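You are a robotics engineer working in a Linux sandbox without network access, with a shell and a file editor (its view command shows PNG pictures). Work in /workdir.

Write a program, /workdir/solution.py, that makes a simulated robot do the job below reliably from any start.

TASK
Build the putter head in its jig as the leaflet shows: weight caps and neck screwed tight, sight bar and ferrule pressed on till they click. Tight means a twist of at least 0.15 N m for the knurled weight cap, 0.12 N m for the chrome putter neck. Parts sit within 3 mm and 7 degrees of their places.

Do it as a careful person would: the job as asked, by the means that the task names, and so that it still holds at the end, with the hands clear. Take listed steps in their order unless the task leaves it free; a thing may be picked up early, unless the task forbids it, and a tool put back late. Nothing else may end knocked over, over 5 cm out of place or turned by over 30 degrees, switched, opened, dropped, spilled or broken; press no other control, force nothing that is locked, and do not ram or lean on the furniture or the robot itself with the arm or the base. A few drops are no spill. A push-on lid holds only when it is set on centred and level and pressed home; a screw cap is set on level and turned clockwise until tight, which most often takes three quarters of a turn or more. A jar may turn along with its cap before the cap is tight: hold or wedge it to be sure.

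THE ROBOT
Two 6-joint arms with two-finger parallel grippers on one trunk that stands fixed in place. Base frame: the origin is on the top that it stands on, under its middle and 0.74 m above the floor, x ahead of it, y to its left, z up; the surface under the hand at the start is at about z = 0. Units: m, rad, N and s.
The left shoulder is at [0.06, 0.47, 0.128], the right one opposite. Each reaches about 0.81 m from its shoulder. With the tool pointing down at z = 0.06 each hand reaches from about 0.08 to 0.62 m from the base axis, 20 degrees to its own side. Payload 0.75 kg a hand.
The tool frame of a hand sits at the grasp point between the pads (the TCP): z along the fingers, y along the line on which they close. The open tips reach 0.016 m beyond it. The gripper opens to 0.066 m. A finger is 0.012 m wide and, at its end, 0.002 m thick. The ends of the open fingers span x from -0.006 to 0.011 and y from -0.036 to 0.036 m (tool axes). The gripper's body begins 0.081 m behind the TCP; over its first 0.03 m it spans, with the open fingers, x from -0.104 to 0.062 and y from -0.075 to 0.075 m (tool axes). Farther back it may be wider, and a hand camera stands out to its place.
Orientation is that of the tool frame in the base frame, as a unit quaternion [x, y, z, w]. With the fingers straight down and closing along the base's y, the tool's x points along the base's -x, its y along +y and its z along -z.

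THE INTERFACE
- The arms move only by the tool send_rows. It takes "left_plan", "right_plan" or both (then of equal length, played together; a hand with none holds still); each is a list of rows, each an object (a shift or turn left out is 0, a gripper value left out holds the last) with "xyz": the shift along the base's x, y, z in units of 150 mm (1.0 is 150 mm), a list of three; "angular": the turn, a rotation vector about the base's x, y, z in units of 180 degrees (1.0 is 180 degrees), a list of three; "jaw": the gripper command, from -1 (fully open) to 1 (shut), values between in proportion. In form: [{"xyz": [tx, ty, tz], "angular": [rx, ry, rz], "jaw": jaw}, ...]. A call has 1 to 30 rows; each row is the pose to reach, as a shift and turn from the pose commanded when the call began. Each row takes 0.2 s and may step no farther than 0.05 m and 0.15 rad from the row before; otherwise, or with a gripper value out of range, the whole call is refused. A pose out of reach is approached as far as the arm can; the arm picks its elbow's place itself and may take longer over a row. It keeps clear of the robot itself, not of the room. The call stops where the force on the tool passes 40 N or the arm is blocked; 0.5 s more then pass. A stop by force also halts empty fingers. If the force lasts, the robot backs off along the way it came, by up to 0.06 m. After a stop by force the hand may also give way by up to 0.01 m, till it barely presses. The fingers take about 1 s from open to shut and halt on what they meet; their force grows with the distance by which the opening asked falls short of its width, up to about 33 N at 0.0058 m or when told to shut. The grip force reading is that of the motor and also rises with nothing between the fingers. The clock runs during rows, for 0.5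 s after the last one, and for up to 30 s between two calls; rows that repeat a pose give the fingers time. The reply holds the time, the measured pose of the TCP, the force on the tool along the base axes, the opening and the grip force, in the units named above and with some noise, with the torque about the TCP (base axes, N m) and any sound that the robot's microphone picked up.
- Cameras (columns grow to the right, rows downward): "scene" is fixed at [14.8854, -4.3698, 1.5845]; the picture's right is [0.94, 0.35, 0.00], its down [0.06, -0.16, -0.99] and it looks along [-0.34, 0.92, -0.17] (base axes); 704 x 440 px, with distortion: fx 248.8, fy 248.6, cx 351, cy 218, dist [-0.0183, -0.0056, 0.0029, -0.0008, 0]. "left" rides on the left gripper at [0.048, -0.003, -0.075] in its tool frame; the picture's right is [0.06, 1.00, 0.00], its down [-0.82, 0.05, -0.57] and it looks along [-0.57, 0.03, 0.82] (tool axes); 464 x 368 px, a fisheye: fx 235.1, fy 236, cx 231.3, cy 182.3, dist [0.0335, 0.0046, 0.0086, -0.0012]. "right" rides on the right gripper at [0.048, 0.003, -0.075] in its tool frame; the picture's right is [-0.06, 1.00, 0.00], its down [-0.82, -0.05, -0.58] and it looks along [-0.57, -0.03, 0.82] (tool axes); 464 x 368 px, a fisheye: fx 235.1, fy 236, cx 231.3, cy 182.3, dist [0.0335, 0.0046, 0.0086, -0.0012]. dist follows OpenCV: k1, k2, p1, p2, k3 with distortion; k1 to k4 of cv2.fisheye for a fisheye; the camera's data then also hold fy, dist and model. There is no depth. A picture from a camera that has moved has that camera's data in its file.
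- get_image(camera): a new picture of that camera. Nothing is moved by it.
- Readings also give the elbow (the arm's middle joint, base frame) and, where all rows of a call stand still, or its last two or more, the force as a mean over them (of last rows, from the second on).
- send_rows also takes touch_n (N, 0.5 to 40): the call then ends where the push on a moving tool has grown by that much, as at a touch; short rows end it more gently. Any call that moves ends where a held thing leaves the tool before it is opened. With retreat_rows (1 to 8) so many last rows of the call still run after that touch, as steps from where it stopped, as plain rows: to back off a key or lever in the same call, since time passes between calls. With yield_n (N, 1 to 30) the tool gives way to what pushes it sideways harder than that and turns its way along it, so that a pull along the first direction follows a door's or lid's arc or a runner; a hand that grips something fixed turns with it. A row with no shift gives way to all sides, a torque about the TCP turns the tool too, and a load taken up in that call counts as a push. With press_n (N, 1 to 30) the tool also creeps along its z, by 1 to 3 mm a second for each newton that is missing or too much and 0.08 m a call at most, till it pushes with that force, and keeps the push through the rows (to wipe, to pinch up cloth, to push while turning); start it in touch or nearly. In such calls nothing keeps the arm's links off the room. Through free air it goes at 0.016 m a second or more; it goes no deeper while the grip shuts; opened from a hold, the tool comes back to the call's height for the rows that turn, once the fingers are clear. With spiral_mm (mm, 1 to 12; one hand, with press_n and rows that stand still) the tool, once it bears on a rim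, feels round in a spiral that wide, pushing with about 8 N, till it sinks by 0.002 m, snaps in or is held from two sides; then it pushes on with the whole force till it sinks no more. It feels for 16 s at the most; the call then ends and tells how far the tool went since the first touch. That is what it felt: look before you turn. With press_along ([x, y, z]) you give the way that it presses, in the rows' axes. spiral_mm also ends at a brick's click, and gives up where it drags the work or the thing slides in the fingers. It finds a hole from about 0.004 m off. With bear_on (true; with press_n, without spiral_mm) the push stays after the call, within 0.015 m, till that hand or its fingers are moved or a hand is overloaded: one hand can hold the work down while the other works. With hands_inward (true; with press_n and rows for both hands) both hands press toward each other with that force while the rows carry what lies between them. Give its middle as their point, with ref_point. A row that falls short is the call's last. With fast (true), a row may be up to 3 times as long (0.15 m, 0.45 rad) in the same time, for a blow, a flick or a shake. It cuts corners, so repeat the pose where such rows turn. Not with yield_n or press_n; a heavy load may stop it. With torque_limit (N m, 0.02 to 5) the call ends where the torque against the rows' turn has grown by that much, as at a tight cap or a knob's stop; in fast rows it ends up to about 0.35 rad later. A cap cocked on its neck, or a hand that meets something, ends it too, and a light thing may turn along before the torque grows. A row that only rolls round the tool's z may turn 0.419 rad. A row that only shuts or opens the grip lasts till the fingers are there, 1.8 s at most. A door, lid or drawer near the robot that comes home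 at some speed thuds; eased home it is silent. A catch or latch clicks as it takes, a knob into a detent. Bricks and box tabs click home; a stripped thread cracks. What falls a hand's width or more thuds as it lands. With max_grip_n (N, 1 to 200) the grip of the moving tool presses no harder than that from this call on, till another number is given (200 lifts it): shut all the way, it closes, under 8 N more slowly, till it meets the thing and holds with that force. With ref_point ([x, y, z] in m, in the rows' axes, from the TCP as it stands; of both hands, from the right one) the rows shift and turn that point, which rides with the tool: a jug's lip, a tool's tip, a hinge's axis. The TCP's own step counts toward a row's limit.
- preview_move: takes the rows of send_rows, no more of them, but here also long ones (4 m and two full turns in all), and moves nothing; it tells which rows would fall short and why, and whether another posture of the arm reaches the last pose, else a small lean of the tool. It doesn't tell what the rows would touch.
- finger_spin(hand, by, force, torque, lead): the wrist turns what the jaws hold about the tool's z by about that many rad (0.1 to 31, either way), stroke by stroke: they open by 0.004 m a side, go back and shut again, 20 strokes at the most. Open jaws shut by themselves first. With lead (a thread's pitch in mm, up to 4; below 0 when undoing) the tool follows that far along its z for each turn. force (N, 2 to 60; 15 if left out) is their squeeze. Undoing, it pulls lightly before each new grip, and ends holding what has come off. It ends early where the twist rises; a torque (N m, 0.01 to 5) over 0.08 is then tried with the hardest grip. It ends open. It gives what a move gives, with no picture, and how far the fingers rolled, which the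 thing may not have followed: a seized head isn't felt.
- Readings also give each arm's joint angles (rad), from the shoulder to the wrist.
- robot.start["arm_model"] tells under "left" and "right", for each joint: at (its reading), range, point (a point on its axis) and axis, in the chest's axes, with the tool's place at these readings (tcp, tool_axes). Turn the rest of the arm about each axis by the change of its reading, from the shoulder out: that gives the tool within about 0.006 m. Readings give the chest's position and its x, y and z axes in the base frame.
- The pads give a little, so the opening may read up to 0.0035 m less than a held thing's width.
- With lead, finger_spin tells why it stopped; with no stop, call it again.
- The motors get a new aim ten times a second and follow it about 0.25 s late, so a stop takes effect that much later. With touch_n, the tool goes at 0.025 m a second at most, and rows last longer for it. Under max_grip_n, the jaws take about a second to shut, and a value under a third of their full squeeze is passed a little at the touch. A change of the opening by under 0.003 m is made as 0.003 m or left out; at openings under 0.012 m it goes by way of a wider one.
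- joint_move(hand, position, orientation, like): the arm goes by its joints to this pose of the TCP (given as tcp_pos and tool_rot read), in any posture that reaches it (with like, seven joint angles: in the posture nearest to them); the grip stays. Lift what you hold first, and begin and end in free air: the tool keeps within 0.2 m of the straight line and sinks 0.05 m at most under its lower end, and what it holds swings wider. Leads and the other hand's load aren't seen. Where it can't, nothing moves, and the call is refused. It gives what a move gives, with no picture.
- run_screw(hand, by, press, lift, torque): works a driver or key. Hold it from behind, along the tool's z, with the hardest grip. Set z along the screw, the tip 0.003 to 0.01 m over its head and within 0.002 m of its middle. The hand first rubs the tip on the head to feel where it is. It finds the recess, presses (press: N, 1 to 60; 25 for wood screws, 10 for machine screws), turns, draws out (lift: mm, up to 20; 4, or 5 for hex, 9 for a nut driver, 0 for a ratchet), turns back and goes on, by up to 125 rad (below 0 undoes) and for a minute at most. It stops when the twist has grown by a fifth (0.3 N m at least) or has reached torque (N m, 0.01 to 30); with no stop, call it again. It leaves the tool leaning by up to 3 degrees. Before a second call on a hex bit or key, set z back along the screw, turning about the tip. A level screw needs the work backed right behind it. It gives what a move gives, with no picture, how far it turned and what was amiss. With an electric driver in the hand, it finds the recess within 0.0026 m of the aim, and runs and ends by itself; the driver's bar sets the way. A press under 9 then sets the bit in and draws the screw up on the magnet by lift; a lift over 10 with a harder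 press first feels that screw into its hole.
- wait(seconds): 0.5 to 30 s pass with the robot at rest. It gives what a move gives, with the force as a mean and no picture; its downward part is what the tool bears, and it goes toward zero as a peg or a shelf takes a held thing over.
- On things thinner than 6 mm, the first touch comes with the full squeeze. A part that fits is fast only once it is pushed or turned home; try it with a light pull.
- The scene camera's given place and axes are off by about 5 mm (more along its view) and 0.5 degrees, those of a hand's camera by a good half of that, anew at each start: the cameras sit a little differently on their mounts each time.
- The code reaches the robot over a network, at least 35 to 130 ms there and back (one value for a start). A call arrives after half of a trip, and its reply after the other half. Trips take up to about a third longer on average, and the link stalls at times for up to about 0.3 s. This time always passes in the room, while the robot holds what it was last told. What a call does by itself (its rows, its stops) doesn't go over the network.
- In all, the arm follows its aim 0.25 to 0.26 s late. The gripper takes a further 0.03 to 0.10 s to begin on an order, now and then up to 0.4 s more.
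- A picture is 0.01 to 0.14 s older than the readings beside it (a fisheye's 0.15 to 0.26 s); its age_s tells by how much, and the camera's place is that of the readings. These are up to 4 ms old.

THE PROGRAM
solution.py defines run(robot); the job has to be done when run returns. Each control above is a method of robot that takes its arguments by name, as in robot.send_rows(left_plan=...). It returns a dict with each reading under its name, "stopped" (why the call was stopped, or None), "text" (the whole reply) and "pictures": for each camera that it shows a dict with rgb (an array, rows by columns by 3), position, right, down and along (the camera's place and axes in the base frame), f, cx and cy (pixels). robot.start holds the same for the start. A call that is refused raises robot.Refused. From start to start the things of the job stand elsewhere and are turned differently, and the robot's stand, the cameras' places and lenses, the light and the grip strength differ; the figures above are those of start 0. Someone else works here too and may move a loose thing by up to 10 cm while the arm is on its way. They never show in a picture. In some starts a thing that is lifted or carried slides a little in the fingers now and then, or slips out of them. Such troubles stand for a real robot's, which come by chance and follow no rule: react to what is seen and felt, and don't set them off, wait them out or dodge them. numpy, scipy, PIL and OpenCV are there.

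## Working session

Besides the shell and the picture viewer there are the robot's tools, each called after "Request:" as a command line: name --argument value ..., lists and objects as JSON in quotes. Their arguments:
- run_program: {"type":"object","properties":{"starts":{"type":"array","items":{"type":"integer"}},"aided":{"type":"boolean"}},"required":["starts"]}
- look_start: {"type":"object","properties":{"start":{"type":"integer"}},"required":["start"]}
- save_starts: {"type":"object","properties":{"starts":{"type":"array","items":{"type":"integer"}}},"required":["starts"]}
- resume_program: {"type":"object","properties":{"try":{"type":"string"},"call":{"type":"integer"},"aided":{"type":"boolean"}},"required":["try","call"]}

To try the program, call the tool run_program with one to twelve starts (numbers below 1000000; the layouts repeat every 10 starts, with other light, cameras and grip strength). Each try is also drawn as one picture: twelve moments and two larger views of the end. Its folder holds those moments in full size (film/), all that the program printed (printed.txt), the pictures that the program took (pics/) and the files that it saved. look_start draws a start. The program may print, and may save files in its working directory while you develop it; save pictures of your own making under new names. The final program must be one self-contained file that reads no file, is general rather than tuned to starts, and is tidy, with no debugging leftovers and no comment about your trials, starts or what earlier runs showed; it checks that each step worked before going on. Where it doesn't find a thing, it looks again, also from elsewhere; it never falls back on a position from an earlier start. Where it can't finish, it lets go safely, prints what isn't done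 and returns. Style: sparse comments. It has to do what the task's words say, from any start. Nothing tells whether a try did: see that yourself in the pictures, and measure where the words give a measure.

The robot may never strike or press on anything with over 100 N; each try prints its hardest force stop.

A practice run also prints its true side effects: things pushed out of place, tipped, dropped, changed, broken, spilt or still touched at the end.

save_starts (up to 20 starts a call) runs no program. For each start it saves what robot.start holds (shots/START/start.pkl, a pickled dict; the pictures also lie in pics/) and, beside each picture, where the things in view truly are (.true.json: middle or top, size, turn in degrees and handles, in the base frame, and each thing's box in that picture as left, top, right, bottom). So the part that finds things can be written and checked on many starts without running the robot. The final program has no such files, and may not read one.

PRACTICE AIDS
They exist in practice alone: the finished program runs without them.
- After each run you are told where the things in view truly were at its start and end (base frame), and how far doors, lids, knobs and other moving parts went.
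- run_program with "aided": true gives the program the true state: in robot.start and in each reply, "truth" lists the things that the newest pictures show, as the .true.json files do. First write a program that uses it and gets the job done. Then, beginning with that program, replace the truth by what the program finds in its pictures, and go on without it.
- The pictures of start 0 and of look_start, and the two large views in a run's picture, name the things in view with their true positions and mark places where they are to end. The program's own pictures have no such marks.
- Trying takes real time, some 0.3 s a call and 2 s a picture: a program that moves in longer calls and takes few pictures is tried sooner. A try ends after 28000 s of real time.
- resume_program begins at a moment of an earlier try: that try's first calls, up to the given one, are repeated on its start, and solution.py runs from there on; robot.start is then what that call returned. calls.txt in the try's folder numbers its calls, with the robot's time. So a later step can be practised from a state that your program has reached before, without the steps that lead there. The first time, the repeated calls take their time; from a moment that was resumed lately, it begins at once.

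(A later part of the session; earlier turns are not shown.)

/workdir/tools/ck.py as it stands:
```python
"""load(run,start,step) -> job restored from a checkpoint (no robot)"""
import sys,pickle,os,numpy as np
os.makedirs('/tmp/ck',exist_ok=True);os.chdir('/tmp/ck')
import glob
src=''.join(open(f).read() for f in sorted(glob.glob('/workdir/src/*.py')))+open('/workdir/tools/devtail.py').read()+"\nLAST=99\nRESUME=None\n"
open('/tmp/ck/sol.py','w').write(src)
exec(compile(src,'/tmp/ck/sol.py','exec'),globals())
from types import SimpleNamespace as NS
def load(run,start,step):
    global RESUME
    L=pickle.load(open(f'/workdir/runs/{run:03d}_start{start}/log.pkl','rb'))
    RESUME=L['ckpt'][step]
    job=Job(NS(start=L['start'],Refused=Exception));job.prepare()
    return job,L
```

Request:
run_program --starts '[200,201,202,203,204,205,206,207,208,209,210,212]'

```text
start 200: the program ran to its end; ended at 2153 s after 1393 calls; force stops 1, the hardest at 44 N; side effects: none; picture: runs/019_start200/film.png
truly, at the start (base frame, m): black putter frame middle [0.368, -0.303, 0.018], turned 102.0 degrees; orange face insert middle [0.379, -0.513, 0.02], turned 65.0 degrees; blue damper block middle [0.355, 0.103, 0.015], turned 65.0 degrees; brass weight ring middle [0.448, 0.02, 0.012], turned 65.0 degrees; red weight ring middle [0.5, 0.128, 0.012], turned 65.0 degrees; brass weight ring middle [0.474, 0.074, 0.012], turned 65.0 degrees; red weight ring middle [0.526, 0.182, 0.012], turned 65.0 degrees; white crown plate middle [0.301, -0.478, 0.02], turned 65.0 degrees; knurled weight cap middle [0.394, 0.045, 0.014], turned 65.0 degrees; knurled weight cap middle [0.42, 0.1, 0.014], turned 65.0 degrees; red sight bar middle [0.4, 0.198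, 0.013], turned 155.0 degrees; chrome putter neck middle [0.446, 0.154, 0.039], turned 65.0 degrees; black ferrule middle [0.471, 0.208, 0.016], turned 65.0 degrees; leaflet middle [0.166, -0.152, 0.133], turned 92.0 degrees; wooden peg board middle [0.435, 0.126, 0.008], turned 65.0 degrees; wooden plate rest middle [0.31, -0.482, 0.008], turned 65.0 degrees
truly, at the end (base frame, m): 
Not finished: the sight bar doesn't go into its place. Not fitted: sight bar, neck, ferrule.
frame:27 dampe:32 face :33 brass:31 brass:34 red r:27 red r:34 weigh:199 weigh:162 crown:98 sight:FAILED calls 1393 pics 151 cpu 127

start 201: the program ran to its end; ended at 1254 s after 841 calls; force stops 0; side effects: none; picture: runs/019_start201/film.png
truly, at the start (base frame, m): black putter frame middle [0.248, 0.048, 0.018], turned -89.0 degrees; orange face insert middle [0.171, 0.206, 0.02], turned -99.0 degrees; blue damper block middle [0.382, -0.369, 0.015], turned -97.0 degrees; brass weight ring middle [0.267, -0.318, 0.012], turned -97.0 degrees; red weight ring middle [0.252, -0.437, 0.012], turned -97.0 degrees; brass weight ring middle [0.26, -0.378, 0.012], turned -97.0 degrees; red weight ring middle [0.244, -0.497, 0.012], turned -97.0 degrees; white crown plate middle [0.255, 0.193, 0.02], turned -99.0 degrees; knurled weight cap middle [0.327, -0.326, 0.014], turned -97.0 degrees; knurled weight cap middle [0.319, -0.386, 0.014], turned -97.0 degrees; red sight bar middle [0.368, -0.473, 0.013], turned -7.0 degrees; chrome putter neck middle [0.312, -0.445, 0.039], turned -97.0 degrees; black ferrule middle [0.304, -0.505, 0.016], turned -97.0 degrees; wooden peg board middle [0.313, -0.415, 0.008], turned -97.0 degrees; wooden plate rest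 middle [0.245, 0.194, 0.008], turned -99.0 degrees; leaflet middle [0.584, -0.231, 0.133], turned -89.0 degrees
truly, at the end (base frame, m): black putter frame middle [0.285, -0.13, 0.032], turned -90.0 degrees; orange face insert middle [0.239, -0.129, 0.029], turned -90.0 degrees; blue damper block middle [0.25, -0.13, 0.027], turned -90.0 degrees; red weight ring middle [0.317, -0.091, 0.03], turned -31.0 degrees; brass weight ring middle [0.317, -0.169, 0.022], turned -82.0 degrees; red weight ring middle [0.316, -0.169, 0.03], turned -30.0 degrees; white crown plate middle [0.286, -0.13, 0.038], turned -90.0 degrees; knurled weight cap middle [0.317, -0.169, 0.04], turned -60.0 degrees; knurled weight cap middle [0.317, -0.091, 0.04], turned -63.0 degrees; red sight bar middle [0.296, -0.13, 0.045], turned -91.0 degrees; chrome putter neck middle [0.251, -0.175, 0.071], turned -35.0 degrees; black ferrule middle [0.251, -0.175, 0.09], turned -30.0 degrees; wooden peg board middle [0.314, -0.415, 0.008], turned -97.0 degrees; wooden plate rest middle [0.246, 0.194, 0.008], turned -99.0 degrees; leaflet middle [0.584, -0.231, 0.133], turned -89.0 degrees
frame:28 dampe:30 face :42 brass:33 brass:32 red r:26 red r:25 weigh:175 weigh:151 crown:52 sight:28 neck:175 ferru:39 calls 841 pics 97 cpu 39

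start 202: the program ran to its end; ended at 1250 s after 855 calls; force stops 0; side effects: none; picture: runs/019_start202/film.png
truly, at the start (base frame, m): black putter frame middle [0.178, 0.061, 0.018], turned -97.0 degrees; orange face insert middle [0.115, 0.194, 0.02], turned -63.0 degrees; blue damper block middle [0.334, -0.345, 0.015], turned -77.0 degrees; brass weight ring middle [0.209, -0.339, 0.012], turned -77.0 degrees; red weight ring middle [0.236, -0.455, 0.012], turned -77.0 degrees; brass weight ring middle [0.222, -0.397, 0.012], turned -77.0 degrees; red weight ring middle [0.25, -0.514, 0.012], turned -77.0 degrees; white crown plate middle [0.191, 0.232, 0.02], turned -63.0 degrees; knurled weight cap middle [0.267, -0.325, 0.014], turned -77.0 degrees; knurled weight cap middle [0.281, -0.383, 0.014], turned -77.0 degrees; red sight bar middle [0.357, -0.448, 0.013], turned 13.0 degrees; chrome putter neck middle [0.294, -0.442, 0.039], turned -77.0 degrees; black ferrule middle [0.308, -0.5, 0.016], turned -77.0 degrees; wooden peg board middle [0.285, -0.413, 0.008], turned -77.0 degrees; leaflet middle [0.519, -0.218, 0.133], turned -88.0 degrees; wooden plate rest middle [0.182, 0.228, 0.008], turned -63.0 degrees
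truly, at the end (base frame, m): black putter frame middle [0.235, -0.13, 0.032], turned -90.0 degrees; orange face insert middle [0.19, -0.13, 0.029], turned -90.0 degrees; blue damper block middle [0.201, -0.13, 0.027], turned -90.0 degrees; red weight ring middle [0.267, -0.091, 0.03], turned -30.0 degrees; brass weight ring middle [0.268, -0.169, 0.022], turned -60.0 degrees; red weight ring middle [0.267, -0.169, 0.03], turned -9.0 degrees; white crown plate middle [0.237, -0.129, 0.038], turned -89.0 degrees; knurled weight cap middle [0.267, -0.169, 0.04], turned -57.0 degrees; knurled weight cap middle [0.267, -0.091, 0.04], turned -35.0 degrees; red sight bar middle [0.247, -0.129, 0.045], turned -90.0 degrees; chrome putter neck middle [0.201, -0.175, 0.071], turned -36.0 degrees; black ferrule middle [0.201, -0.175, 0.09], turned -31.0 degrees; wooden peg board middle [0.286, -0.414, 0.008], turned -77.0 degrees; leaflet middle [0.519, -0.218, 0.133], turned -88.0 degrees; wooden plate rest middle [0.181, 0.227, 0.008], turned -63.0 degrees
frame:31 dampe:33 face :31 brass:35 brass:32 red r:34 red r:26 weigh:185 weigh:145 crown:61 sight:34 neck:172 ferru:31 calls 855 pics 98 cpu 41

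start 203: the program ran to its end; ended at 1300 s after 878 calls; force stops 0; side effects: none; picture: runs/019_start203/film.png
truly, at the start (base frame, m): black putter frame middle [0.318, 0.06, 0.018], turned -94.0 degrees; orange face insert middle [0.104, 0.215, 0.02], turned -87.0 degrees; blue damper block middle [0.376, -0.306, 0.015], turned -90.0 degrees; brass weight ring middle [0.256, -0.271, 0.012], turned -90.0 degrees; red weight ring middle [0.257, -0.391, 0.012], turned -90.0 degrees; brass weight ring middle [0.257, -0.331, 0.012], turned -90.0 degrees; red weight ring middle [0.257, -0.451, 0.012], turned -90.0 degrees; white crown plate middle [0.189, 0.22, 0.02], turned -87.0 degrees; knurled weight cap middle [0.316, -0.271, 0.014], turned -90.0 degrees; knurled weight cap middle [0.317, -0.331, 0.014], turned -90.0 degrees; red sight bar middle [0.377, -0.411, 0.013], turned 0.0 degrees; chrome putter neck middle [0.317, -0.391, 0.039], turned -90.0 degrees; black ferrule middle [0.317, -0.451, 0.016], turned -90.0 degrees; wooden peg board middle [0.314, -0.361, 0.008], turned -90.0 degrees; wooden plate rest middle [0.179, 0.22, 0.008], turned -87.0 degrees; leaflet middle [0.55, -0.131, 0.133], turned -96.0 degrees
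truly, at the end (base frame, m): black putter frame middle [0.285, -0.13, 0.032], turned -90.0 degrees; orange face insert middle [0.24, -0.13, 0.029], turned -90.0 degrees; blue damper block middle [0.251, -0.13, 0.027], turned -90.0 degrees; white crown plate middle [0.287, -0.131, 0.038], turned -91.0 degrees; knurled weight cap middle [0.317, -0.169, 0.04], turned -54.0 degrees; knurled weight cap middle [0.317, -0.091, 0.04], turned -56.0 degrees; red sight bar middle [0.296, -0.131, 0.045], turned -90.0 degrees; chrome putter neck middle [0.251, -0.175, 0.071], turned -35.0 degrees; black ferrule middle [0.251, -0.175, 0.09], turned -30.0 degrees; wooden peg board middle [0.314, -0.361, 0.008], turned -90.0 degrees; wooden plate rest middle [0.179, 0.22, 0.008], turned -87.0 degrees
frame:26 dampe:32 face :37 brass:30 brass:25 red r:35 red r:25 weigh:146 weigh:148 crown:104 sight:40 neck:181 ferru:44 calls 878 pics 106 cpu 49

start 204: the program ran to its end; ended at 1304 s after 843 calls; force stops 0; side effects: none; picture: runs/019_start204/film.png
truly, at the start (base frame, m): black putter frame middle [0.303, 0.06, 0.018], turned -89.0 degrees; orange face insert middle [0.122, 0.216, 0.02], turned -89.0 degrees; blue damper block middle [0.309, -0.32, 0.015], turned -88.0 degrees; brass weight ring middle [0.188, -0.289, 0.012], turned -88.0 degrees; red weight ring middle [0.192, -0.409, 0.012], turned -88.0 degrees; brass weight ring middle [0.19, -0.349, 0.012], turned -88.0 degrees; red weight ring middle [0.194, -0.469, 0.012], turned -88.0 degrees; white crown plate middle [0.207, 0.217, 0.02], turned -89.0 degrees; knurled weight cap middle [0.248, -0.287, 0.014], turned -88.0 degrees; knurled weight cap middle [0.25, -0.347, 0.014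], turned -88.0 degrees; red sight bar middle [0.313, -0.425, 0.013], turned 2.0 degrees; chrome putter neck middle [0.252, -0.407, 0.039], turned -88.0 degrees; black ferrule middle [0.254, -0.467, 0.016], turned -88.0 degrees; wooden peg board middle [0.248, -0.377, 0.008], turned -88.0 degrees; wooden plate rest middle [0.197, 0.217, 0.008], turned -89.0 degrees
truly, at the end (base frame, m): black putter frame middle [0.285, -0.13, 0.032], turned -91.0 degrees; orange face insert middle [0.24, -0.129, 0.029], turned -90.0 degrees; blue damper block middle [0.251, -0.13, 0.027], turned -90.0 degrees; brass weight ring middle [0.317, -0.092, 0.022], turned -100.0 degrees; red weight ring middle [0.317, -0.092, 0.03], turned -54.0 degrees; brass weight ring middle [0.317, -0.169, 0.022], turned -82.0 degrees; red weight ring middle [0.316, -0.169, 0.03], turned -32.0 degrees; white crown plate middle [0.287, -0.13, 0.038], turned -90.0 degrees; knurled weight cap middle [0.317, -0.169, 0.04], turned -57.0 degrees; knurled weight cap middle [0.317, -0.091, 0.04], turned -57.0 degrees; red sight bar middle [0.297, -0.13, 0.045], turned -91.0 degrees; chrome putter neck middle [0.251, -0.175, 0.071], turned -39.0 degrees; black ferrule middle [0.251, -0.175, 0.09], turned -30.0 degrees; wooden peg board middle [0.251, -0.376, 0.008], turned -88.0 degrees; wooden plate rest middle [0.199, 0.216, 0.008], turned -89.0 degrees
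frame:28 dampe:38 face :34 brass:35 brass:30 red r:31 red r:28 weigh:149 weigh:144 crown:73 sight:45 neck:173 ferru:30 calls 843 pics 100 cpu 42

start 205: the program ran to its end; ended at 1236 s after 844 calls; force stops 0; side effects: none; picture: runs/019_start205/film.png
truly, at the start (base frame, m): black putter frame middle [0.14, 0.005, 0.018], turned -122.0 degrees; orange face insert middle [0.285, 0.12, 0.02], turned -80.0 degrees; blue damper block middle [0.349, -0.32, 0.015], turned -91.0 degrees; brass weight ring middle [0.229, -0.283, 0.012], turned -91.0 degrees; red weight ring middle [0.228, -0.403, 0.012], turned -91.0 degrees; brass weight ring middle [0.228, -0.343, 0.012], turned -91.0 degrees; red weight ring middle [0.227, -0.463, 0.012], turned -91.0 degrees; white crown plate middle [0.369, 0.135, 0.02], turned -80.0 degrees; knurled weight cap middle [0.289, -0.284, 0.014], turned -91.0 degrees; knurled weight cap middle [0.288, -0.344, 0.014], turned -91.0 degrees; red sight bar middle [0.347, -0.425, 0.013], turned -1.0 degrees; chrome putter neck middle [0.288, -0.404, 0.039], turned -91.0 degrees; black ferrule middle [0.287, -0.464, 0.016], turned -91.0 degrees; wooden peg board middle [0.285, -0.374, 0.008], turned -91.0 degrees; leaflet middle [0.544, -0.203, 0.133], turned -103.0 degrees; wooden plate rest middle [0.359, 0.133, 0.008], turned -80.0 degrees
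truly, at the end (base frame, m): black putter frame middle [0.285, -0.13, 0.032], turned -90.0 degrees; orange face insert middle [0.24, -0.13, 0.029], turned -90.0 degrees; brass weight ring middle [0.318, -0.091, 0.022], turned -99.0 degrees; red weight ring middle [0.317, -0.092, 0.03], turned -52.0 degrees; brass weight ring middle [0.317, -0.169, 0.022], turned -80.0 degrees; red weight ring middle [0.317, -0.169, 0.03], turned -30.0 degrees; white crown plate middle [0.287, -0.129, 0.038], turned -90.0 degrees; knurled weight cap middle [0.317, -0.169, 0.04], turned -63.0 degrees; knurled weight cap middle [0.317, -0.091, 0.04], turned -65.0 degrees; red sight bar middle [0.297, -0.129, 0.045], turned -90.0 degrees; chrome putter neck middle [0.251, -0.175, 0.071], turned -34.0 degrees; black ferrule middle [0.251, -0.175, 0.09], turned -34.0 degrees; wooden peg board middle [0.288, -0.374, 0.008], turned -91.0 degrees; leaflet middle [0.544, -0.203, 0.133], turned -103.0 degrees
frame:29 dampe:32 face :31 brass:29 brass:28 red r:39 red r:28 weigh:142 weigh:155 crown:87 sight:32 neck:164 ferru:43 calls 844 pics 103 cpu 44

start 206: the program ran to its end; ended at 1013 s after 547 calls; force stops 0; side effects: none; picture: runs/019_start206/film.png
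truly, at the start (base frame, m): black putter frame middle [0.166, 0.026, 0.018], turned -75.0 degrees; blue damper block middle [0.367, -0.302, 0.015], turned -84.0 degrees; brass weight ring middle [0.244, -0.28, 0.012], turned -84.0 degrees; red weight ring middle [0.256, -0.399, 0.012], turned -84.0 degrees; brass weight ring middle [0.25, -0.339, 0.012], turned -84.0 degrees; red weight ring middle [0.262, -0.459, 0.012], turned -84.0 degrees; white crown plate middle [0.222, 0.197, 0.02], turned -81.0 degrees; knurled weight cap middle [0.304, -0.274, 0.014], turned -84.0 degrees; knurled weight cap middle [0.31, -0.333, 0.014], turned -84.0 degrees; red sight bar middle [0.378, -0.407, 0.013], turned 6.0 degrees; chrome putter neck middle [0.316, -0.393, 0.039], turned -84.0 degrees; black ferrule middle [0.322, -0.453, 0.016], turned -84.0 degrees; wooden peg board middle [0.31, -0.363, 0.008], turned -84.0 degrees; leaflet middle [0.549, -0.235, 0.133], turned -95.0 degrees; wooden plate rest middle [0.212, 0.195, 0.008], turned -81.0 degrees
truly, at the end (base frame, m): black putter frame middle [0.221, 0.057, 0.018], turned 90.0 degrees; orange face insert middle [0.138, 0.183, 0.02], turned -81.0 degrees; blue damper block middle [0.367, -0.302, 0.015], turned -84.0 degrees; brass weight ring middle [0.244, -0.28, 0.012], turned -84.0 degrees; red weight ring middle [0.256, -0.399, 0.012], turned -84.0 degrees; brass weight ring middle [0.25, -0.339, 0.012], turned -84.0 degrees; red weight ring middle [0.262, -0.459, 0.012], turned -84.0 degrees; white crown plate middle [0.222, 0.197, 0.02], turned -81.0 degrees; knurled weight cap middle [0.304, -0.274, 0.014], turned -84.0 degrees; knurled weight cap middle [0.31, -0.333, 0.014], turned -84.0 degrees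; red sight bar middle [0.378, -0.407, 0.013], turned 6.0 degrees; chrome putter neck middle [0.316, -0.393, 0.039], turned -84.0 degrees; black ferrule middle [0.322, -0.453, 0.016], turned -84.0 degrees; wooden peg board middle [0.31, -0.363, 0.008], turned -84.0 degrees; leaflet middle [0.549, -0.235, 0.133], turned -95.0 degrees; wooden plate rest middle [0.212, 0.195, 0.008], turned -81.0 degrees
Not finished: the frame doesn't go into its place. Not fitted: frame, damper, face insert, brass ring, brass ring, red ring, red ring, weight cap, weight cap, crown plate, sight bar, neck, ferrule.
frame:FAILED calls 547 pics 52 cpu 47

start 207: the program ran to its end; ended at 1279 s after 830 calls; force stops 0; side effects: none; picture: runs/019_start207/film.png
truly, at the start (base frame, m): black putter frame middle [0.29, 0.063, 0.018], turned -89.0 degrees; orange face insert middle [0.147, 0.223, 0.02], turned -92.0 degrees; blue damper block middle [0.382, -0.306, 0.015], turned -76.0 degrees; brass weight ring middle [0.257, -0.3, 0.012], turned -76.0 degrees; red weight ring middle [0.285, -0.417, 0.012], turned -76.0 degrees; brass weight ring middle [0.271, -0.358, 0.012], turned -76.0 degrees; red weight ring middle [0.299, -0.475, 0.012], turned -76.0 degrees; white crown plate middle [0.232, 0.219, 0.02], turned -92.0 degrees; knurled weight cap middle [0.315, -0.286, 0.014], turned -76.0 degrees; knurled weight cap middle [0.329, -0.344, 0.014], turned -76.0 degrees; red sight bar middle [0.406, -0.408, 0.013], turned 14.0 degrees; chrome putter neck middle [0.343, -0.403, 0.039], turned -76.0 degrees; black ferrule middle [0.357, -0.461, 0.016], turned -76.0 degrees; wooden peg board middle [0.334, -0.374, 0.008], turned -76.0 degrees; wooden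 plate rest middle [0.222, 0.219, 0.008], turned -92.0 degrees; leaflet middle [0.565, -0.168, 0.133], turned -91.0 degrees
truly, at the end (base frame, m): black putter frame middle [0.285, -0.13, 0.032], turned -90.0 degrees; orange face insert middle [0.239, -0.13, 0.029], turned -90.0 degrees; blue damper block middle [0.25, -0.13, 0.027], turned -90.0 degrees; brass weight ring middle [0.317, -0.091, 0.022], turned -52.0 degrees; red weight ring middle [0.317, -0.091, 0.03], turned -31.0 degrees; brass weight ring middle [0.317, -0.169, 0.022], turned -81.0 degrees; red weight ring middle [0.317, -0.17, 0.03], turned -30.0 degrees; white crown plate middle [0.286, -0.131, 0.038], turned -91.0 degrees; knurled weight cap middle [0.317, -0.17, 0.04], turned -53.0 degrees; knurled weight cap middle [0.317, -0.092, 0.04], turned -33.0 degrees; red sight bar middle [0.296, -0.131, 0.045], turned -91.0 degrees; chrome putter neck middle [0.251, -0.175, 0.071], turned -37.0 degrees; black ferrule middle [0.251, -0.175, 0.09], turned -31.0 degrees; wooden peg board middle [0.334, -0.374, 0.008], turned -76.0 degrees; wooden plate rest middle [0.222, 0.219, 0.008], turned -92.0 degrees
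frame:65 dampe:29 face :34 brass:29 brass:37 red r:23 red r:29 weigh:143 weigh:136 crown:55 sight:29 neck:184 ferru:32 calls 830 pics 106 cpu 54

start 208: the program ran to its end; ended at 1222 s after 822 calls; force stops 0; side effects: none; picture: runs/019_start208/film.png
truly, at the start (base frame, m): black putter frame middle [0.305, 0.06, 0.018], turned -85.0 degrees; orange face insert middle [0.137, 0.249, 0.02], turned -103.0 degrees; blue damper block middle [0.327, -0.313, 0.015], turned -73.0 degrees; brass weight ring middle [0.202, -0.315, 0.012], turned -73.0 degrees; red weight ring middle [0.237, -0.43, 0.012], turned -73.0 degrees; brass weight ring middle [0.22, -0.372, 0.012], turned -73.0 degrees; red weight ring middle [0.255, -0.487, 0.012], turned -73.0 degrees; white crown plate middle [0.22, 0.23, 0.02], turned -103.0 degrees; knurled weight cap middle [0.26, -0.297, 0.014], turned -73.0 degrees; knurled weight cap middle [0.277, -0.355, 0.014], turned -73.0 degrees; red sight bar middle [0.358, -0.414, 0.013], turned 17.0 degrees; chrome putter neck middle [0.295, -0.412, 0.039], turned -73.0 degrees; black ferrule middle [0.312, -0.47, 0.016], turned -73.0 degrees; wooden peg board middle [0.284, -0.384, 0.008], turned -73.0 degrees; leaflet middle [0.548, -0.195, 0.133], turned -89.0 degrees; wooden plate rest middle [0.21, 0.232, 0.008], turned -103.0 degrees
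truly, at the end (base frame, m): black putter frame middle [0.285, -0.13, 0.032], turned -90.0 degrees; orange face insert middle [0.239, -0.13, 0.029], turned -90.0 degrees; blue damper block middle [0.25, -0.13, 0.027], turned -90.0 degrees; red weight ring middle [0.317, -0.091, 0.03], turned -31.0 degrees; brass weight ring middle [0.316, -0.168, 0.022], turned -60.0 degrees; red weight ring middle [0.317, -0.168, 0.03], turned -9.0 degrees; white crown plate middle [0.286, -0.13, 0.038], turned -91.0 degrees; knurled weight cap middle [0.317, -0.169, 0.04], turned -63.0 degrees; knurled weight cap middle [0.317, -0.091, 0.04], turned -35.0 degrees; red sight bar middle [0.296, -0.13, 0.045], turned -91.0 degrees; chrome putter neck middle [0.251, -0.175, 0.071], turned -37.0 degrees; black ferrule middle [0.251, -0.175, 0.09], turned -4.0 degrees; wooden peg board middle [0.284, -0.385, 0.008], turned -73.0 degrees; wooden plate rest middle [0.21, 0.232, 0.008], turned -103.0 degrees; leaflet middle [0.548, -0.195, 0.133], turned -89.0 degrees
frame:36 dampe:25 face :31 brass:29 brass:29 red r:28 red r:37 weigh:142 weigh:145 crown:73 sight:35 neck:177 ferru:30 calls 822 pics 97 cpu 40

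start 209: the program ran to its end; ended at 1218 s after 815 calls; force stops 0; side effects: none; picture: runs/019_start209/film.png
truly, at the start (base frame, m): black putter frame middle [0.157, 0.023, 0.018], turned -73.0 degrees; orange face insert middle [0.329, 0.079, 0.02], turned -54.0 degrees; blue damper block middle [0.331, -0.345, 0.015], turned -95.0 degrees; brass weight ring middle [0.215, -0.299, 0.012], turned -95.0 degrees; red weight ring middle [0.204, -0.418, 0.012], turned -95.0 degrees; brass weight ring middle [0.21, -0.358, 0.012], turned -95.0 degrees; red weight ring middle [0.199, -0.478, 0.012], turned -95.0 degrees; white crown plate middle [0.397, 0.129, 0.02], turned -54.0 degrees; knurled weight cap middle [0.275, -0.304, 0.014], turned -95.0 degrees; knurled weight cap middle [0.269, -0.364, 0.014], turned -95.0 degrees; red sight bar middle [0.322, -0.449, 0.013], turned -5.0 degrees; chrome putter neck middle [0.264, -0.424, 0.039], turned -95.0 degrees; black ferrule middle [0.258, -0.483, 0.016], turned -95.0 degrees; wooden peg board middle [0.264, -0.394, 0.008], turned -95.0 degrees; leaflet middle [0.535, -0.234, 0.133], turned -97.0 degrees; wooden plate rest middle [0.389, 0.123, 0.008], turned -54.0 degrees
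truly, at the end (base frame, m): black putter frame middle [0.285, -0.129, 0.032], turned -90.0 degrees; orange face insert middle [0.24, -0.129, 0.029], turned -90.0 degrees; blue damper block middle [0.251, -0.129, 0.027], turned -90.0 degrees; brass weight ring middle [0.317, -0.091, 0.022], turned -99.0 degrees; red weight ring middle [0.317, -0.091, 0.03], turned -53.0 degrees; brass weight ring middle [0.317, -0.168, 0.022], turned -129.0 degrees; red weight ring middle [0.317, -0.169, 0.03], turned -30.0 degrees; white crown plate middle [0.287, -0.129, 0.038], turned -90.0 degrees; knurled weight cap middle [0.317, -0.168, 0.04], turned -109.0 degrees; knurled weight cap middle [0.317, -0.09, 0.04], turned -62.0 degrees; red sight bar middle [0.297, -0.129, 0.045], turned -90.0 degrees; chrome putter neck middle [0.251, -0.175, 0.071], turned -33.0 degrees; black ferrule middle [0.251, -0.175, 0.09], turned -31.0 degrees; wooden peg board middle [0.265, -0.394, 0.008], turned -95.0 degrees; leaflet middle [0.535, -0.234, 0.133], turned -97.0 degrees
frame:27 dampe:29 face :31 brass:29 brass:27 red r:32 red r:32 weigh:147 weigh:153 crown:34 sight:30 neck:206 ferru:33 calls 815 pics 94 cpu 38

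start 210: the program ran to its end; ended at 1363 s after 900 calls; force stops 0; side effects: none; picture: runs/019_start210/film.png
truly, at the start (base frame, m): black putter frame middle [0.368, -0.303, 0.018], turned 102.0 degrees; orange face insert middle [0.379, -0.513, 0.02], turned 65.0 degrees; blue damper block middle [0.355, 0.103, 0.015], turned 65.0 degrees; brass weight ring middle [0.448, 0.02, 0.012], turned 65.0 degrees; red weight ring middle [0.5, 0.128, 0.012], turned 65.0 degrees; brass weight ring middle [0.474, 0.074, 0.012], turned 65.0 degrees; red weight ring middle [0.526, 0.182, 0.012], turned 65.0 degrees; white crown plate middle [0.301, -0.478, 0.02], turned 65.0 degrees; knurled weight cap middle [0.394, 0.045, 0.014], turned 65.0 degrees; knurled weight cap middle [0.42, 0.1, 0.014], turned 65.0 degrees; red sight bar middle [0.4, 0.198, 0.013], turned 155.0 degrees; chrome putter neck middle [0.446, 0.154, 0.039], turned 65.0 degrees; black ferrule middle [0.471, 0.208, 0.016], turned 65.0 degrees; leaflet middle [0.166, -0.152, 0.133], turned 92.0 degrees; wooden peg board middle [0.435, 0.126, 0.008], turned 65.0 degrees; wooden plate rest middle [0.31, -0.482, 0.008], turned 65.0 degrees
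truly, at the end (base frame, m): black putter frame middle [0.365, -0.12, 0.032], turned 90.0 degrees; orange face insert middle [0.41, -0.119, 0.029], turned 90.0 degrees; brass weight ring middle [0.332, -0.158, 0.022], turned 51.0 degrees; red weight ring middle [0.333, -0.158, 0.03], turned 89.0 degrees; brass weight ring middle [0.333, -0.081, 0.022], turned 7.0 degrees; red weight ring middle [0.333, -0.08, 0.03], turned 53.0 degrees; white crown plate middle [0.363, -0.12, 0.038], turned 90.0 degrees; knurled weight cap middle [0.333, -0.081, 0.04], turned 24.0 degrees; knurled weight cap middle [0.333, -0.159, 0.04], turned 24.0 degrees; red sight bar middle [0.353, -0.12, 0.045], turned 90.0 degrees; chrome putter neck middle [0.399, -0.075, 0.071], turned 23.0 degrees; black ferrule middle [0.399, -0.075, 0.09], turned 30.0 degrees; wooden plate rest middle [0.311, -0.482, 0.008], turned 66.0 degrees
frame:31 dampe:37 face :34 brass:31 brass:25 red r:33 red r:33 weigh:169 weigh:160 crown:36 sight:46 neck:229 ferru:30 calls 900 pics 107 cpu 59

start 212: the program ran to its end; ended at 1259 s after 804 calls; force stops 0; side effects: none; picture: runs/019_start212/film.png
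truly, at the start (base frame, m): black putter frame middle [0.178, 0.061, 0.018], turned -97.0 degrees; orange face insert middle [0.115, 0.194, 0.02], turned -63.0 degrees; blue damper block middle [0.334, -0.345, 0.015], turned -77.0 degrees; brass weight ring middle [0.209, -0.339, 0.012], turned -77.0 degrees; red weight ring middle [0.236, -0.455, 0.012], turned -77.0 degrees; brass weight ring middle [0.222, -0.397, 0.012], turned -77.0 degrees; red weight ring middle [0.25, -0.514, 0.012], turned -77.0 degrees; white crown plate middle [0.191, 0.232, 0.02], turned -63.0 degrees; knurled weight cap middle [0.267, -0.325, 0.014], turned -77.0 degrees; knurled weight cap middle [0.281, -0.383, 0.014], turned -77.0 degrees; red sight bar middle [0.357, -0.448, 0.013], turned 13.0 degrees; chrome putter neck middle [0.294, -0.442, 0.039], turned -77.0 degrees; black ferrule middle [0.308, -0.5, 0.016], turned -77.0 degrees; wooden peg board middle [0.285, -0.413, 0.008], turned -77.0 degrees; leaflet middle [0.519, -0.218, 0.133], turned -88.0 degrees; wooden plate rest middle [0.182, 0.228, 0.008], turned -63.0 degrees
truly, at the end (base frame, m): black putter frame middle [0.235, -0.13, 0.032], turned -91.0 degrees; orange face insert middle [0.189, -0.129, 0.029], turned -90.0 degrees; blue damper block middle [0.2, -0.13, 0.027], turned -90.0 degrees; red weight ring middle [0.267, -0.091, 0.03], turned -30.0 degrees; red weight ring middle [0.267, -0.17, 0.03], turned -11.0 degrees; white crown plate middle [0.236, -0.131, 0.038], turned -91.0 degrees; knurled weight cap middle [0.267, -0.169, 0.04], turned -63.0 degrees; knurled weight cap middle [0.267, -0.091, 0.04], turned -33.0 degrees; red sight bar middle [0.246, -0.131, 0.045], turned -91.0 degrees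; chrome putter neck middle [0.201, -0.175, 0.071], turned -34.0 degrees; black ferrule middle [0.201, -0.175, 0.09], turned -5.0 degrees; wooden peg board middle [0.286, -0.413, 0.008], turned -77.0 degrees; leaflet middle [0.519, -0.218, 0.133], turned -88.0 degrees; wooden plate rest middle [0.182, 0.227, 0.008], turned -63.0 degrees
frame:24 dampe:30 face :30 brass:30 brass:23 red r:26 red r:31 weigh:142 weigh:141 crown:76 sight:41 neck:166 ferru:39 calls 804 pics 101 cpu 44
```

```bash
cd /workdir && grep -v "steer\|route" runs/019_start206/notes.txt | cut -c1-190 | head -70
```

```text
#1 search 1 jig 0.19 (225.9 105.4 0.0 y-67.8 t0.0)
#1 search 1 jig 0.18 (225.2 104.9 0.0 y112.6 t0.0)
#1 search 1 jig 0.17 (239.3 108.3 0.0 y30.3 t0.0)
#1 search 1 jig 0.15 (235.6 116.5 0.0 y-150.1 t0.0)
#1 search 1 frame 0.03 (8.0 -96.0 0.0 y97.5 t0.0)
#1 search 1 frame 0.06 (139.9 -456.0 0.0 y-75.0 t0.0)
#1 search 1 frame 0.07 (80.0 -80.1 0.0 y-67.5 t0.0)
#1 search 1 frame 0.11 (132.0 -416.2 0.0 y-74.9 t0.0)
#1 search 1 peg board 0.25 (219.0 592.1 0.0 y-180.0 t0.0)
#1 search 1 peg board 0.24 (416.2 592.1 0.0 y0.3 t0.0)
#1 search 1 peg board 0.28 (224.0 591.3 0.0 y0.2 t0.0)
#1 search 1 peg board 0.23 (191.8 564.2 0.0 y-90.4 t0.0)
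#1 search 1 plate rest 0.14 (160.4 588.2 0.0 y180.0 t0.0)
#1 search 1 plate rest 0.14 (160.3 583.9 0.0 y-0.2 t0.0)
#1 search 1 plate rest 0.12 (164.7 504.1 0.0 y-0.5 t0.0)
#1 search 1 plate rest 0.10 (164.3 503.8 0.0 y179.9 t0.0)
#4 search 2 jig 0.40 (247.1 -146.5 0.0 y89.1 t0.0)
#4 search 2 jig 0.16 (259.1 -140.0 0.0 y-89.9 t0.0)
#4 search 2 jig 0.03 (220.4 -174.2 0.0 y-51.3 t0.0)
#4 search 2 jig 0.08 (200.5 -154.1 0.0 y114.2 t0.0)
#4 search 2 frame 0.07 (107.7 -543.3 0.0 y-158.1 t0.0)
#4 search 2 frame 0.04 (48.0 -564.7 0.0 y-165.3 t0.0)
#4 search 2 frame 0.08 (55.5 -559.7 0.0 y155.7 t0.0)
#4 search 2 frame 0.08 (126.4 -548.5 0.0 y-122.2 t0.0)
#4 search 2 peg board 0.84 (310.5 -362.6 0.0 y-83.7 t0.0)
#4 search 2 peg board 0.49 (309.9 -363.5 0.0 y96.2 t0.0)
#4 search 2 peg board 0.11 (284.8 -421.6 0.0 y-128.1 t0.0)
#4 search 2 peg board 0.25 (313.6 -435.9 0.0 y-83.9 t0.0)
#4 search 2 plate rest 0.16 (305.6 -435.7 0.0 y-83.5 t0.0)
#4 search 2 plate rest 0.19 (295.3 -440.5 0.0 y96.9 t0.0)
#4 search 2 plate rest 0.09 (298.4 -432.2 0.0 y45.0 t0.0)
#4 search 2 plate rest 0.18 (271.0 -386.7 0.0 y-173.6 t0.0)
#6 search 3 jig 0.37 (503.8 -375.5 0.0 y-93.8 t0.0)
#6 search 3 jig 0.39 (490.9 -381.7 0.0 y86.3 t0.0)
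#6 search 3 jig 0.27 (504.8 -369.2 0.0 y171.3 t0.0)
#6 search 3 jig 0.22 (522.6 -391.9 0.0 y-8.4 t0.0)
#6 search 3 frame 0.02 (118.1 -575.5 0.0 y-157.2 t0.0)
#6 search 3 frame 0.04 (118.3 -563.1 0.0 y-121.3 t0.0)
#6 search 3 frame 0.11 (500.7 -383.8 0.0 y-80.5 t0.0)
#6 search 3 frame 0.10 (438.5 -385.1 0.0 y97.8 t0.0)
#6 search 3 peg board 0.22 (311.4 -426.7 0.0 y-83.7 t0.0)
#6 search 3 peg board 0.13 (348.3 -411.8 0.0 y178.6 t0.0)
#6 search 3 peg board 0.07 (326.7 -416.7 0.0 y-145.6 t0.0)
#6 search 3 peg board 0.45 (309.7 -370.5 0.0 y96.4 t0.0)
#6 search 3 plate rest 0.13 (524.5 -294.2 0.0 y142.7 t0.0)
#6 search 3 plate rest 0.12 (517.0 -302.8 0.0 y-17.9 t0.0)
#6 search 3 plate rest 0.16 (578.5 -167.9 0.0 y-19.2 t0.0)
#6 search 3 plate rest 0.19 (545.4 -224.7 0.0 y159.3 t0.0)
#8 search 4 jig 0.40 (512.1 -352.1 0.0 y-94.4 t0.0)
#8 search 4 jig 0.39 (505.4 -353.6 0.0 y85.7 t0.0)
#8 search 4 jig 0.47 (510.6 -361.7 0.0 y175.5 t0.0)
#8 search 4 jig 0.46 (510.8 -357.3 0.0 y-4.4 t0.0)
#8 search 4 frame 0.17 (261.8 -270.7 0.0 y179.3 t0.0)
#8 search 4 frame 0.05 (260.8 -256.3 0.0 y140.5 t0.0)
#8 search 4 frame 0.11 (498.3 -364.3 0.0 y-83.2 t0.0)
#8 search 4 frame 0.09 (493.5 -391.3 0.0 y-126.7 t0.0)
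#8 search 4 peg board 0.81 (312.5 -363.3 0.0 y-83.7 t0.0)
#8 search 4 peg board 0.47 (310.5 -363.4 0.0 y96.3 t0.0)
#8 search 4 peg board 0.38 (300.9 -302.1 0.0 y-83.6 t0.0)
#8 search 4 peg board 0.11 (342.3 -367.0 0.0 y-40.0 t0.0)
#8 search 4 plate rest 0.16 (542.3 -20.6 0.0 y142.0 t0.0)
#8 search 4 plate rest 0.16 (512.3 -100.4 0.0 y-8.2 t0.0)
#8 search 4 plate rest 0.16 (593.2 -24.6 0.0 y-7.4 t0.0)
#8 search 4 plate rest 0.09 (522.7 -205.5 0.0 y56.5 t0.0)
#10 search 5 jig 0.28 (274.5 -125.5 0.0 y-89.0 t0.0)
#10 search 5 jig 0.52 (264.2 -133.1 0.0 y90.7 t0.0)
#10 search 5 jig 0.14 (226.0 -144.9 0.0 y137.3 t0.0)
#10 search 5 jig 0.11 (231.1 -139.1 0.0 y-40.9 t0.0)
#10 search 5 frame 0.73 (165.3 26.9 0.0 y-75.1 t0.0)
#10 search 5 frame 0.19 (136.3 8.0 0.0 y83.0 t0.0)
```

View /workdir/runs/019_start206/film.png

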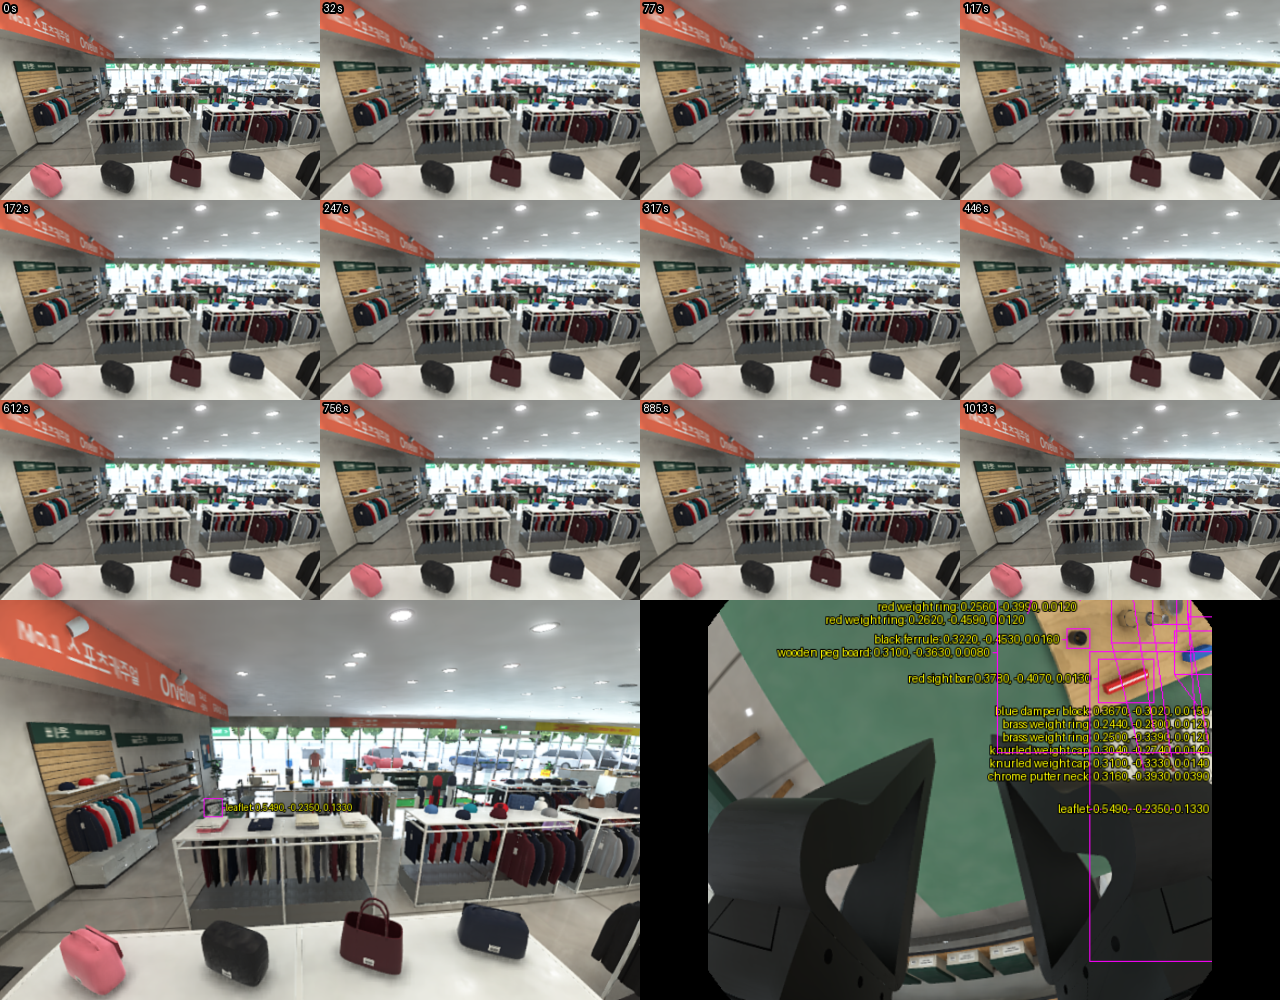

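```bash
cd /workdir && grep "search.*jig" runs/019_start206/notes.txt | awk '$5>0.38' ; grep -v "steer\|route\|search" runs/019_start206/notes.txt | cut -c1-190 | head -40; for s in 201 202 203 204 205 207 208 209 210 200 212; do grep "search 1 jig" runs/019_start$s/notes.txt | awk '{printf "%s %s | ",$5,$9}'; grep -m1 "orient.*jig" runs/019_start$s/notes.txt | cut -c1-80; done; cat tools/tsurvey.py; cat tools/snaps.py
```

```text
#4 search 2 jig 0.40 (247.1 -146.5 0.0 y89.1 t0.0)
#6 search 3 jig 0.39 (490.9 -381.7 0.0 y86.3 t0.0)
#8 search 4 jig 0.40 (512.1 -352.1 0.0 y-94.4 t0.0)
#8 search 4 jig 0.39 (505.4 -353.6 0.0 y85.7 t0.0)
#8 search 4 jig 0.47 (510.6 -361.7 0.0 y175.5 t0.0)
#8 search 4 jig 0.46 (510.8 -357.3 0.0 y-4.4 t0.0)
#10 search 5 jig 0.52 (264.2 -133.1 0.0 y90.7 t0.0)
#21 camera 0.65
#21 camera 0.90
#21 camera 0.73
#21 camera 0.65
#21 camera 0.87
#21 camera 0.00
#21 camera 0.78
#21 camera 0.81
#21 leaflet (548.0 -234.0 0.0 y-93.5 t0.0)
#24 orient right jig 0.43 [-17.65 -2.79 0.56 | 1.42 0.42 -0.75] global [-17.65 -2.79 0.56 | 1.42 0.42 -0.75]
#24 === STEP 0 frame
#24 plan frame (0, 0) right lean 0 w 13.60 True (157.0 30.2 23.1 y13.4 t0.0) (284.4 -127.5 37.1 y-179.2 t0.0)
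#26 orient right frame 0.54 [-0.01 3.32 -1.81 | 0.01 -0.22 -2.36] global [-0.01 3.32 -1.81 | 0.01 -0.22 -2.36]
#28 orient right frame 0.54 [0.01 -0.31 0.04 | -0.13 -0.04 0.03] global [-0.05 -0.20 -0.70 | -0.13 -0.14 -0.02]
#34 shut 13.50 [1.7 5.9 0. ]
#35 orient right frame 0.66 [0.09 -0.30 -0.00 | -0.16 0.01 -0.05] global [0.10 -0.42 -0.43 | -0.24 -0.09 -0.06]
#35  in hand vs plan [0.79 -0.09 -0.36 | -0.11 -0.12 -0.14]
#40 orient right jig 0.54 [0.70 -1.11 1.19 | -0.08 0.14 0.01] global [0.70 -1.11 1.19 | -0.08 0.14 0.01]
#40 hold frame 0.74 [0.03 -0.03 0.07 | 0.05 0.11 0.06] 13.50
#42 orient right jig 0.48 [0.44 0.11 -0.24 | -0.15 -0.01 -0.01] global [0.75 -0.38 0.73 | -0.21 0.10 -0.01]
#42 hold frame 0.75 [0.01 -0.06 -0.07 | 0.06 0.03 0.01] 13.50
#44 orient right jig 0.46 [0.73 0.23 0.08 | -0.13 0.02 0.11] global [1.20 -0.03 0.70 | -0.30 0.09 0.10]
#44 hold frame 0.76 [0.00 -0.02 -0.04 | -0.01 0.00 -0.00] 13.50
#46 PROBE frame [0.00 0.00 0.00 | 0.00 0.00 0.00] -> [0.59 0.11 -2.02 | -0.36 0.19 0.13] [-2.8 -4.7  1. ]
#47  WIGGLE (1, 3) [1.14 0.85 -2.26 | -0.30 0.46 -0.08] [1.3 0.8 2.5]
#48 descended frame 6.60 [-2.3 -2.6 16.4]
#49  push 8 6.70 [-4.  -3.1  2.9] 13.50
#50  push 13 6.63 [-2.2 -1.3  9.8] 13.50
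#55 PROBE frame [-1.68 0.02 0.00 | 0.00 0.00 0.00] -> [-1.70 0.74 -1.86 | -0.07 0.43 -0.25] [-1.9 -3.3  3.3]
#56  WIGGLE (1, 3) [-2.45 -0.21 -2.10 | -0.42 0.95 -0.24] [-1.1 -2.7  3.7]
#57  WIGGLE (3, 4.5) [-1.75 0.71 -2.28 | -0.25 0.71 -0.29] [ 0.3 -0.9  3.4]
#58 descended frame 5.95 [ 0.5 -0.7 14.9]
#59  push 8 5.87 [0.9 0.  4.4] 13.50
#60  push 13 5.87 [ 1.3  2.5 10. ] 13.50
#63 orient right jig 0.49 [-0.08 0.24 -0.01 | -0.14 0.15 0.06] global [0.81 0.24 0.58 | -0.40 0.23 0.14]
#63 hold frame 0.69 [-0.29 -0.01 -1.24 | -0.14 -1.60 0.14] 13.50
#65 PROBE frame [1.68 -0.02 0.00 | 0.00 0.00 0.00] -> [1.85 -0.82 -1.96 | -0.67 0.44 -0.04] [-2.1 -4.1  0.9]
#66  WIGGLE (1, 3) [1.79 -0.66 -2.11 | -0.65 0.76 -0.29] [-2.9 -2.5  3.6]
#67  WIGGLE (3, 4.5) [0.75 -0.39 -2.29 | -0.80 0.91 0.03] [-2.6 -4.   1. ]
#68 descended frame 6.44 [ 0.2 -0.2 14.7]
0.71 y89.8 | 0.93 y-90.2 | 0.37 y-0.3 | 0.38 y179.7 | #4 orient right jig 0.80 [-4.63 6.45 0.25 | 0.08 -2.57 -1.97] global [-4.63 6.45
0.72 y89.9 | 0.90 y-90.1 | 0.39 y0.0 | 0.39 y180.0 | #4 orient right jig 0.83 [-6.11 2.34 1.28 | 2.45 1.61 1.62] global [-6.11 2.34 1
0.89 y-89.8 | 0.70 y90.2 | 0.40 y180.0 | 0.39 y-0.0 | #4 orient right jig 0.71 [2.85 5.89 0.15 | -1.43 -3.69 5.27] global [2.85 5.89 0
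0.69 y89.8 | 0.90 y-90.3 | 0.36 y179.8 | 0.36 y-0.2 | #4 orient right jig 0.82 [-3.70 -1.84 1.01 | 0.24 -0.24 -0.30] global [-3.70 -1.
0.87 y-89.8 | 0.69 y90.2 | 0.35 y0.3 | 0.35 y-179.8 | #4 orient right jig 0.69 [4.77 6.41 0.79 | 0.45 -0.83 -0.61] global [4.77 6.41 0
0.69 y90.1 | 0.86 y-89.9 | 0.36 y179.8 | 0.37 y-0.1 | #4 orient right jig 0.69 [5.76 -9.19 0.41 | -0.39 0.33 1.47] global [5.76 -9.19 
0.68 y89.7 | 0.88 y-90.3 | 0.36 y179.6 | 0.35 y-0.4 | #4 orient right jig 0.83 [-3.86 -1.30 0.67 | -0.58 -0.81 -1.99] global [-3.86 -1
0.90 y-90.5 | 0.72 y89.5 | 0.38 y179.7 | 0.37 y-0.3 | #4 orient right jig 0.80 [1.68 -0.89 2.40 | 1.49 1.38 0.81] global [1.68 -0.89 2
0.67 y-90.0 | 0.82 y90.0 | 0.34 y-180.0 | 0.35 y-0.1 | #4 orient right jig 0.75 [0.35 6.70 1.88 | -0.66 -2.09 3.80] global [0.35 6.70 1
0.72 y-89.7 | 0.90 y90.2 | 0.36 y0.4 | 0.35 y-179.6 | #4 orient right jig 0.78 [2.10 10.27 1.99 | -0.48 -2.09 4.08] global [2.10 10.27
0.87 y-90.4 | 0.69 y89.6 | 0.36 y-0.4 | 0.36 y179.5 | #4 orient right jig 0.60 [-2.41 -3.37 1.53 | 2.24 1.68 1.37] global [-2.41 -3.37
exec(open('/workdir/tools/ck.py').read())
import json
NAMES={'frame':'black putter frame','peg board':'wooden peg board','plate rest':'wooden plate rest','leaflet':'leaflet','jig':'jig'}
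OUT=[]
def note(*a): OUT.append(a)
for s in [int(a) for a in sys.argv[1:]] or sorted(int(x) for x in os.listdir('/workdir/shots'))[1:]:
    d=pickle.load(open(f'/workdir/shots/{s}/start.pkl','rb'));OUT.clear()
    tr=json.load(open(f'/workdir/shots/{s}/pics/000_scene.true.json'))['things']
    job=Job(NS(start=d,Refused=Exception));job.survey();out=[]
    for b in job.kit.stands+[job.kit.leaflet]:
        t=[t for t in tr if NAMES[b.name] in t['name']];T=b.world()
        e=np.r_[(T[:2,3]-t[0]['centre'][:2])*1e3,wrap(yaw_of(T)-t[0]['yaw']*DEG)/DEG] if t else np.r_[T[:2,3]*1e3,yaw_of(T)/DEG]
        sh=[sorted(o[2])[::-1][:2] for o in OUT if o[0]=='survey' and o[1]==b.name]
        out.append(f"{b.name[-5:]} {'%d %d %d'%tuple(e.round())} {'/'.join('%d'%(100*x) for x in sh[0]) if sh else ''}")
    print(s,' | '.join(out))
"""usage: snaps.py RUN n[,n..] [cols scale x0 y0 x1 y1]; n = picture call number"""
import sys;sys.path.insert(0,'/workdir/tools')
from dev import *
from types import SimpleNamespace as NS
loadsrc(globals(),['a_geom.py','b_models.py','c_see.py','d_find.py','e_arm.py','../tools/ba.py'])
def rundir(r):
    r=str(r).split(':');return glob.glob(f'/workdir/runs/{int(r[0]):03d}_start'+(r[1] if r[1:] else '*'))[0]
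_ORDER={}
def loadpic(d,n,side):
    if d not in _ORDER:
        ns=[int(l.split()[0]) for l in open(d+'/calls.txt') if 'get_image' in l]
        fs=sorted([f for f in glob.glob(d+'/pics/*.png') if int(os.path.basename(f).split('_')[0])>0],key=lambda f:int(os.path.basename(f).split('_')[0]))
        assert len(ns)==len(fs),(len(ns),len(fs));_ORDER[d]=dict(zip(ns,fs))
    f=_ORDER[d][n];j=json.load(open(f[:-4]+'.json'));j['rgb']=cv2.imread(f)[...,::-1].copy();return j
def restore(d,s):
    kit=Kit();tool=Body('tool',[],s['tool'].copy());B=kit.bodies+[kit.leaflet]
    for b,T in zip(B,s['bodies']): b.parent=None;b.T=T.copy()
    if s['held'] is not None: B[s['held']].attach(tool)
    H=[]
    for g in (1,-1):
        f,k=finger_solids(g);H.append(Body('finger',f,pose((0,g*s['width']/2,0)),tool));H.append(Body('knuckle',k,None,H[-1]))
    return View(loadpic(d,s['n'],s['side']),Body('camera',[],s['cam'],tool)),kit,B+H,tool
if __name__=='__main__':
    d=rundir(sys.argv[1]);S={s['n']:s for s in pickle.load(open(d+'/log.pkl','rb'))['snaps']}
    a=[float(x) for x in sys.argv[3:]];a+=[3,3,130,20,340,220][len(a):];ims=[]
    for n in sys.argv[2].split(','):
        raw=n.endswith('r');s=S[int(n.rstrip('r'))];v,kit,scene,tool=restore(d,s)
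        im=draw(v,scene,[b for b in scene if b.name not in VAGUE][:1 if raw else None] ,int(a[1]),[int(x) for x in a[2:]]).copy()
        if raw: im=cv2.resize(((v.rgb/255)**0.75*255).astype(np.uint8)[int(a[3]):int(a[5]),int(a[2]):int(a[4]),::-1],None,fx=int(a[1]),fy=int(a[1]),interpolation=cv2.INTER_CUBIC)
        cv2.putText(im,f"{s['n']} {s['tag']}",(4,14),0,0.5,(0,255,255),1);ims.append(im)
    mont(ims,'/workdir/view/a.png',int(a[0]),1)
```

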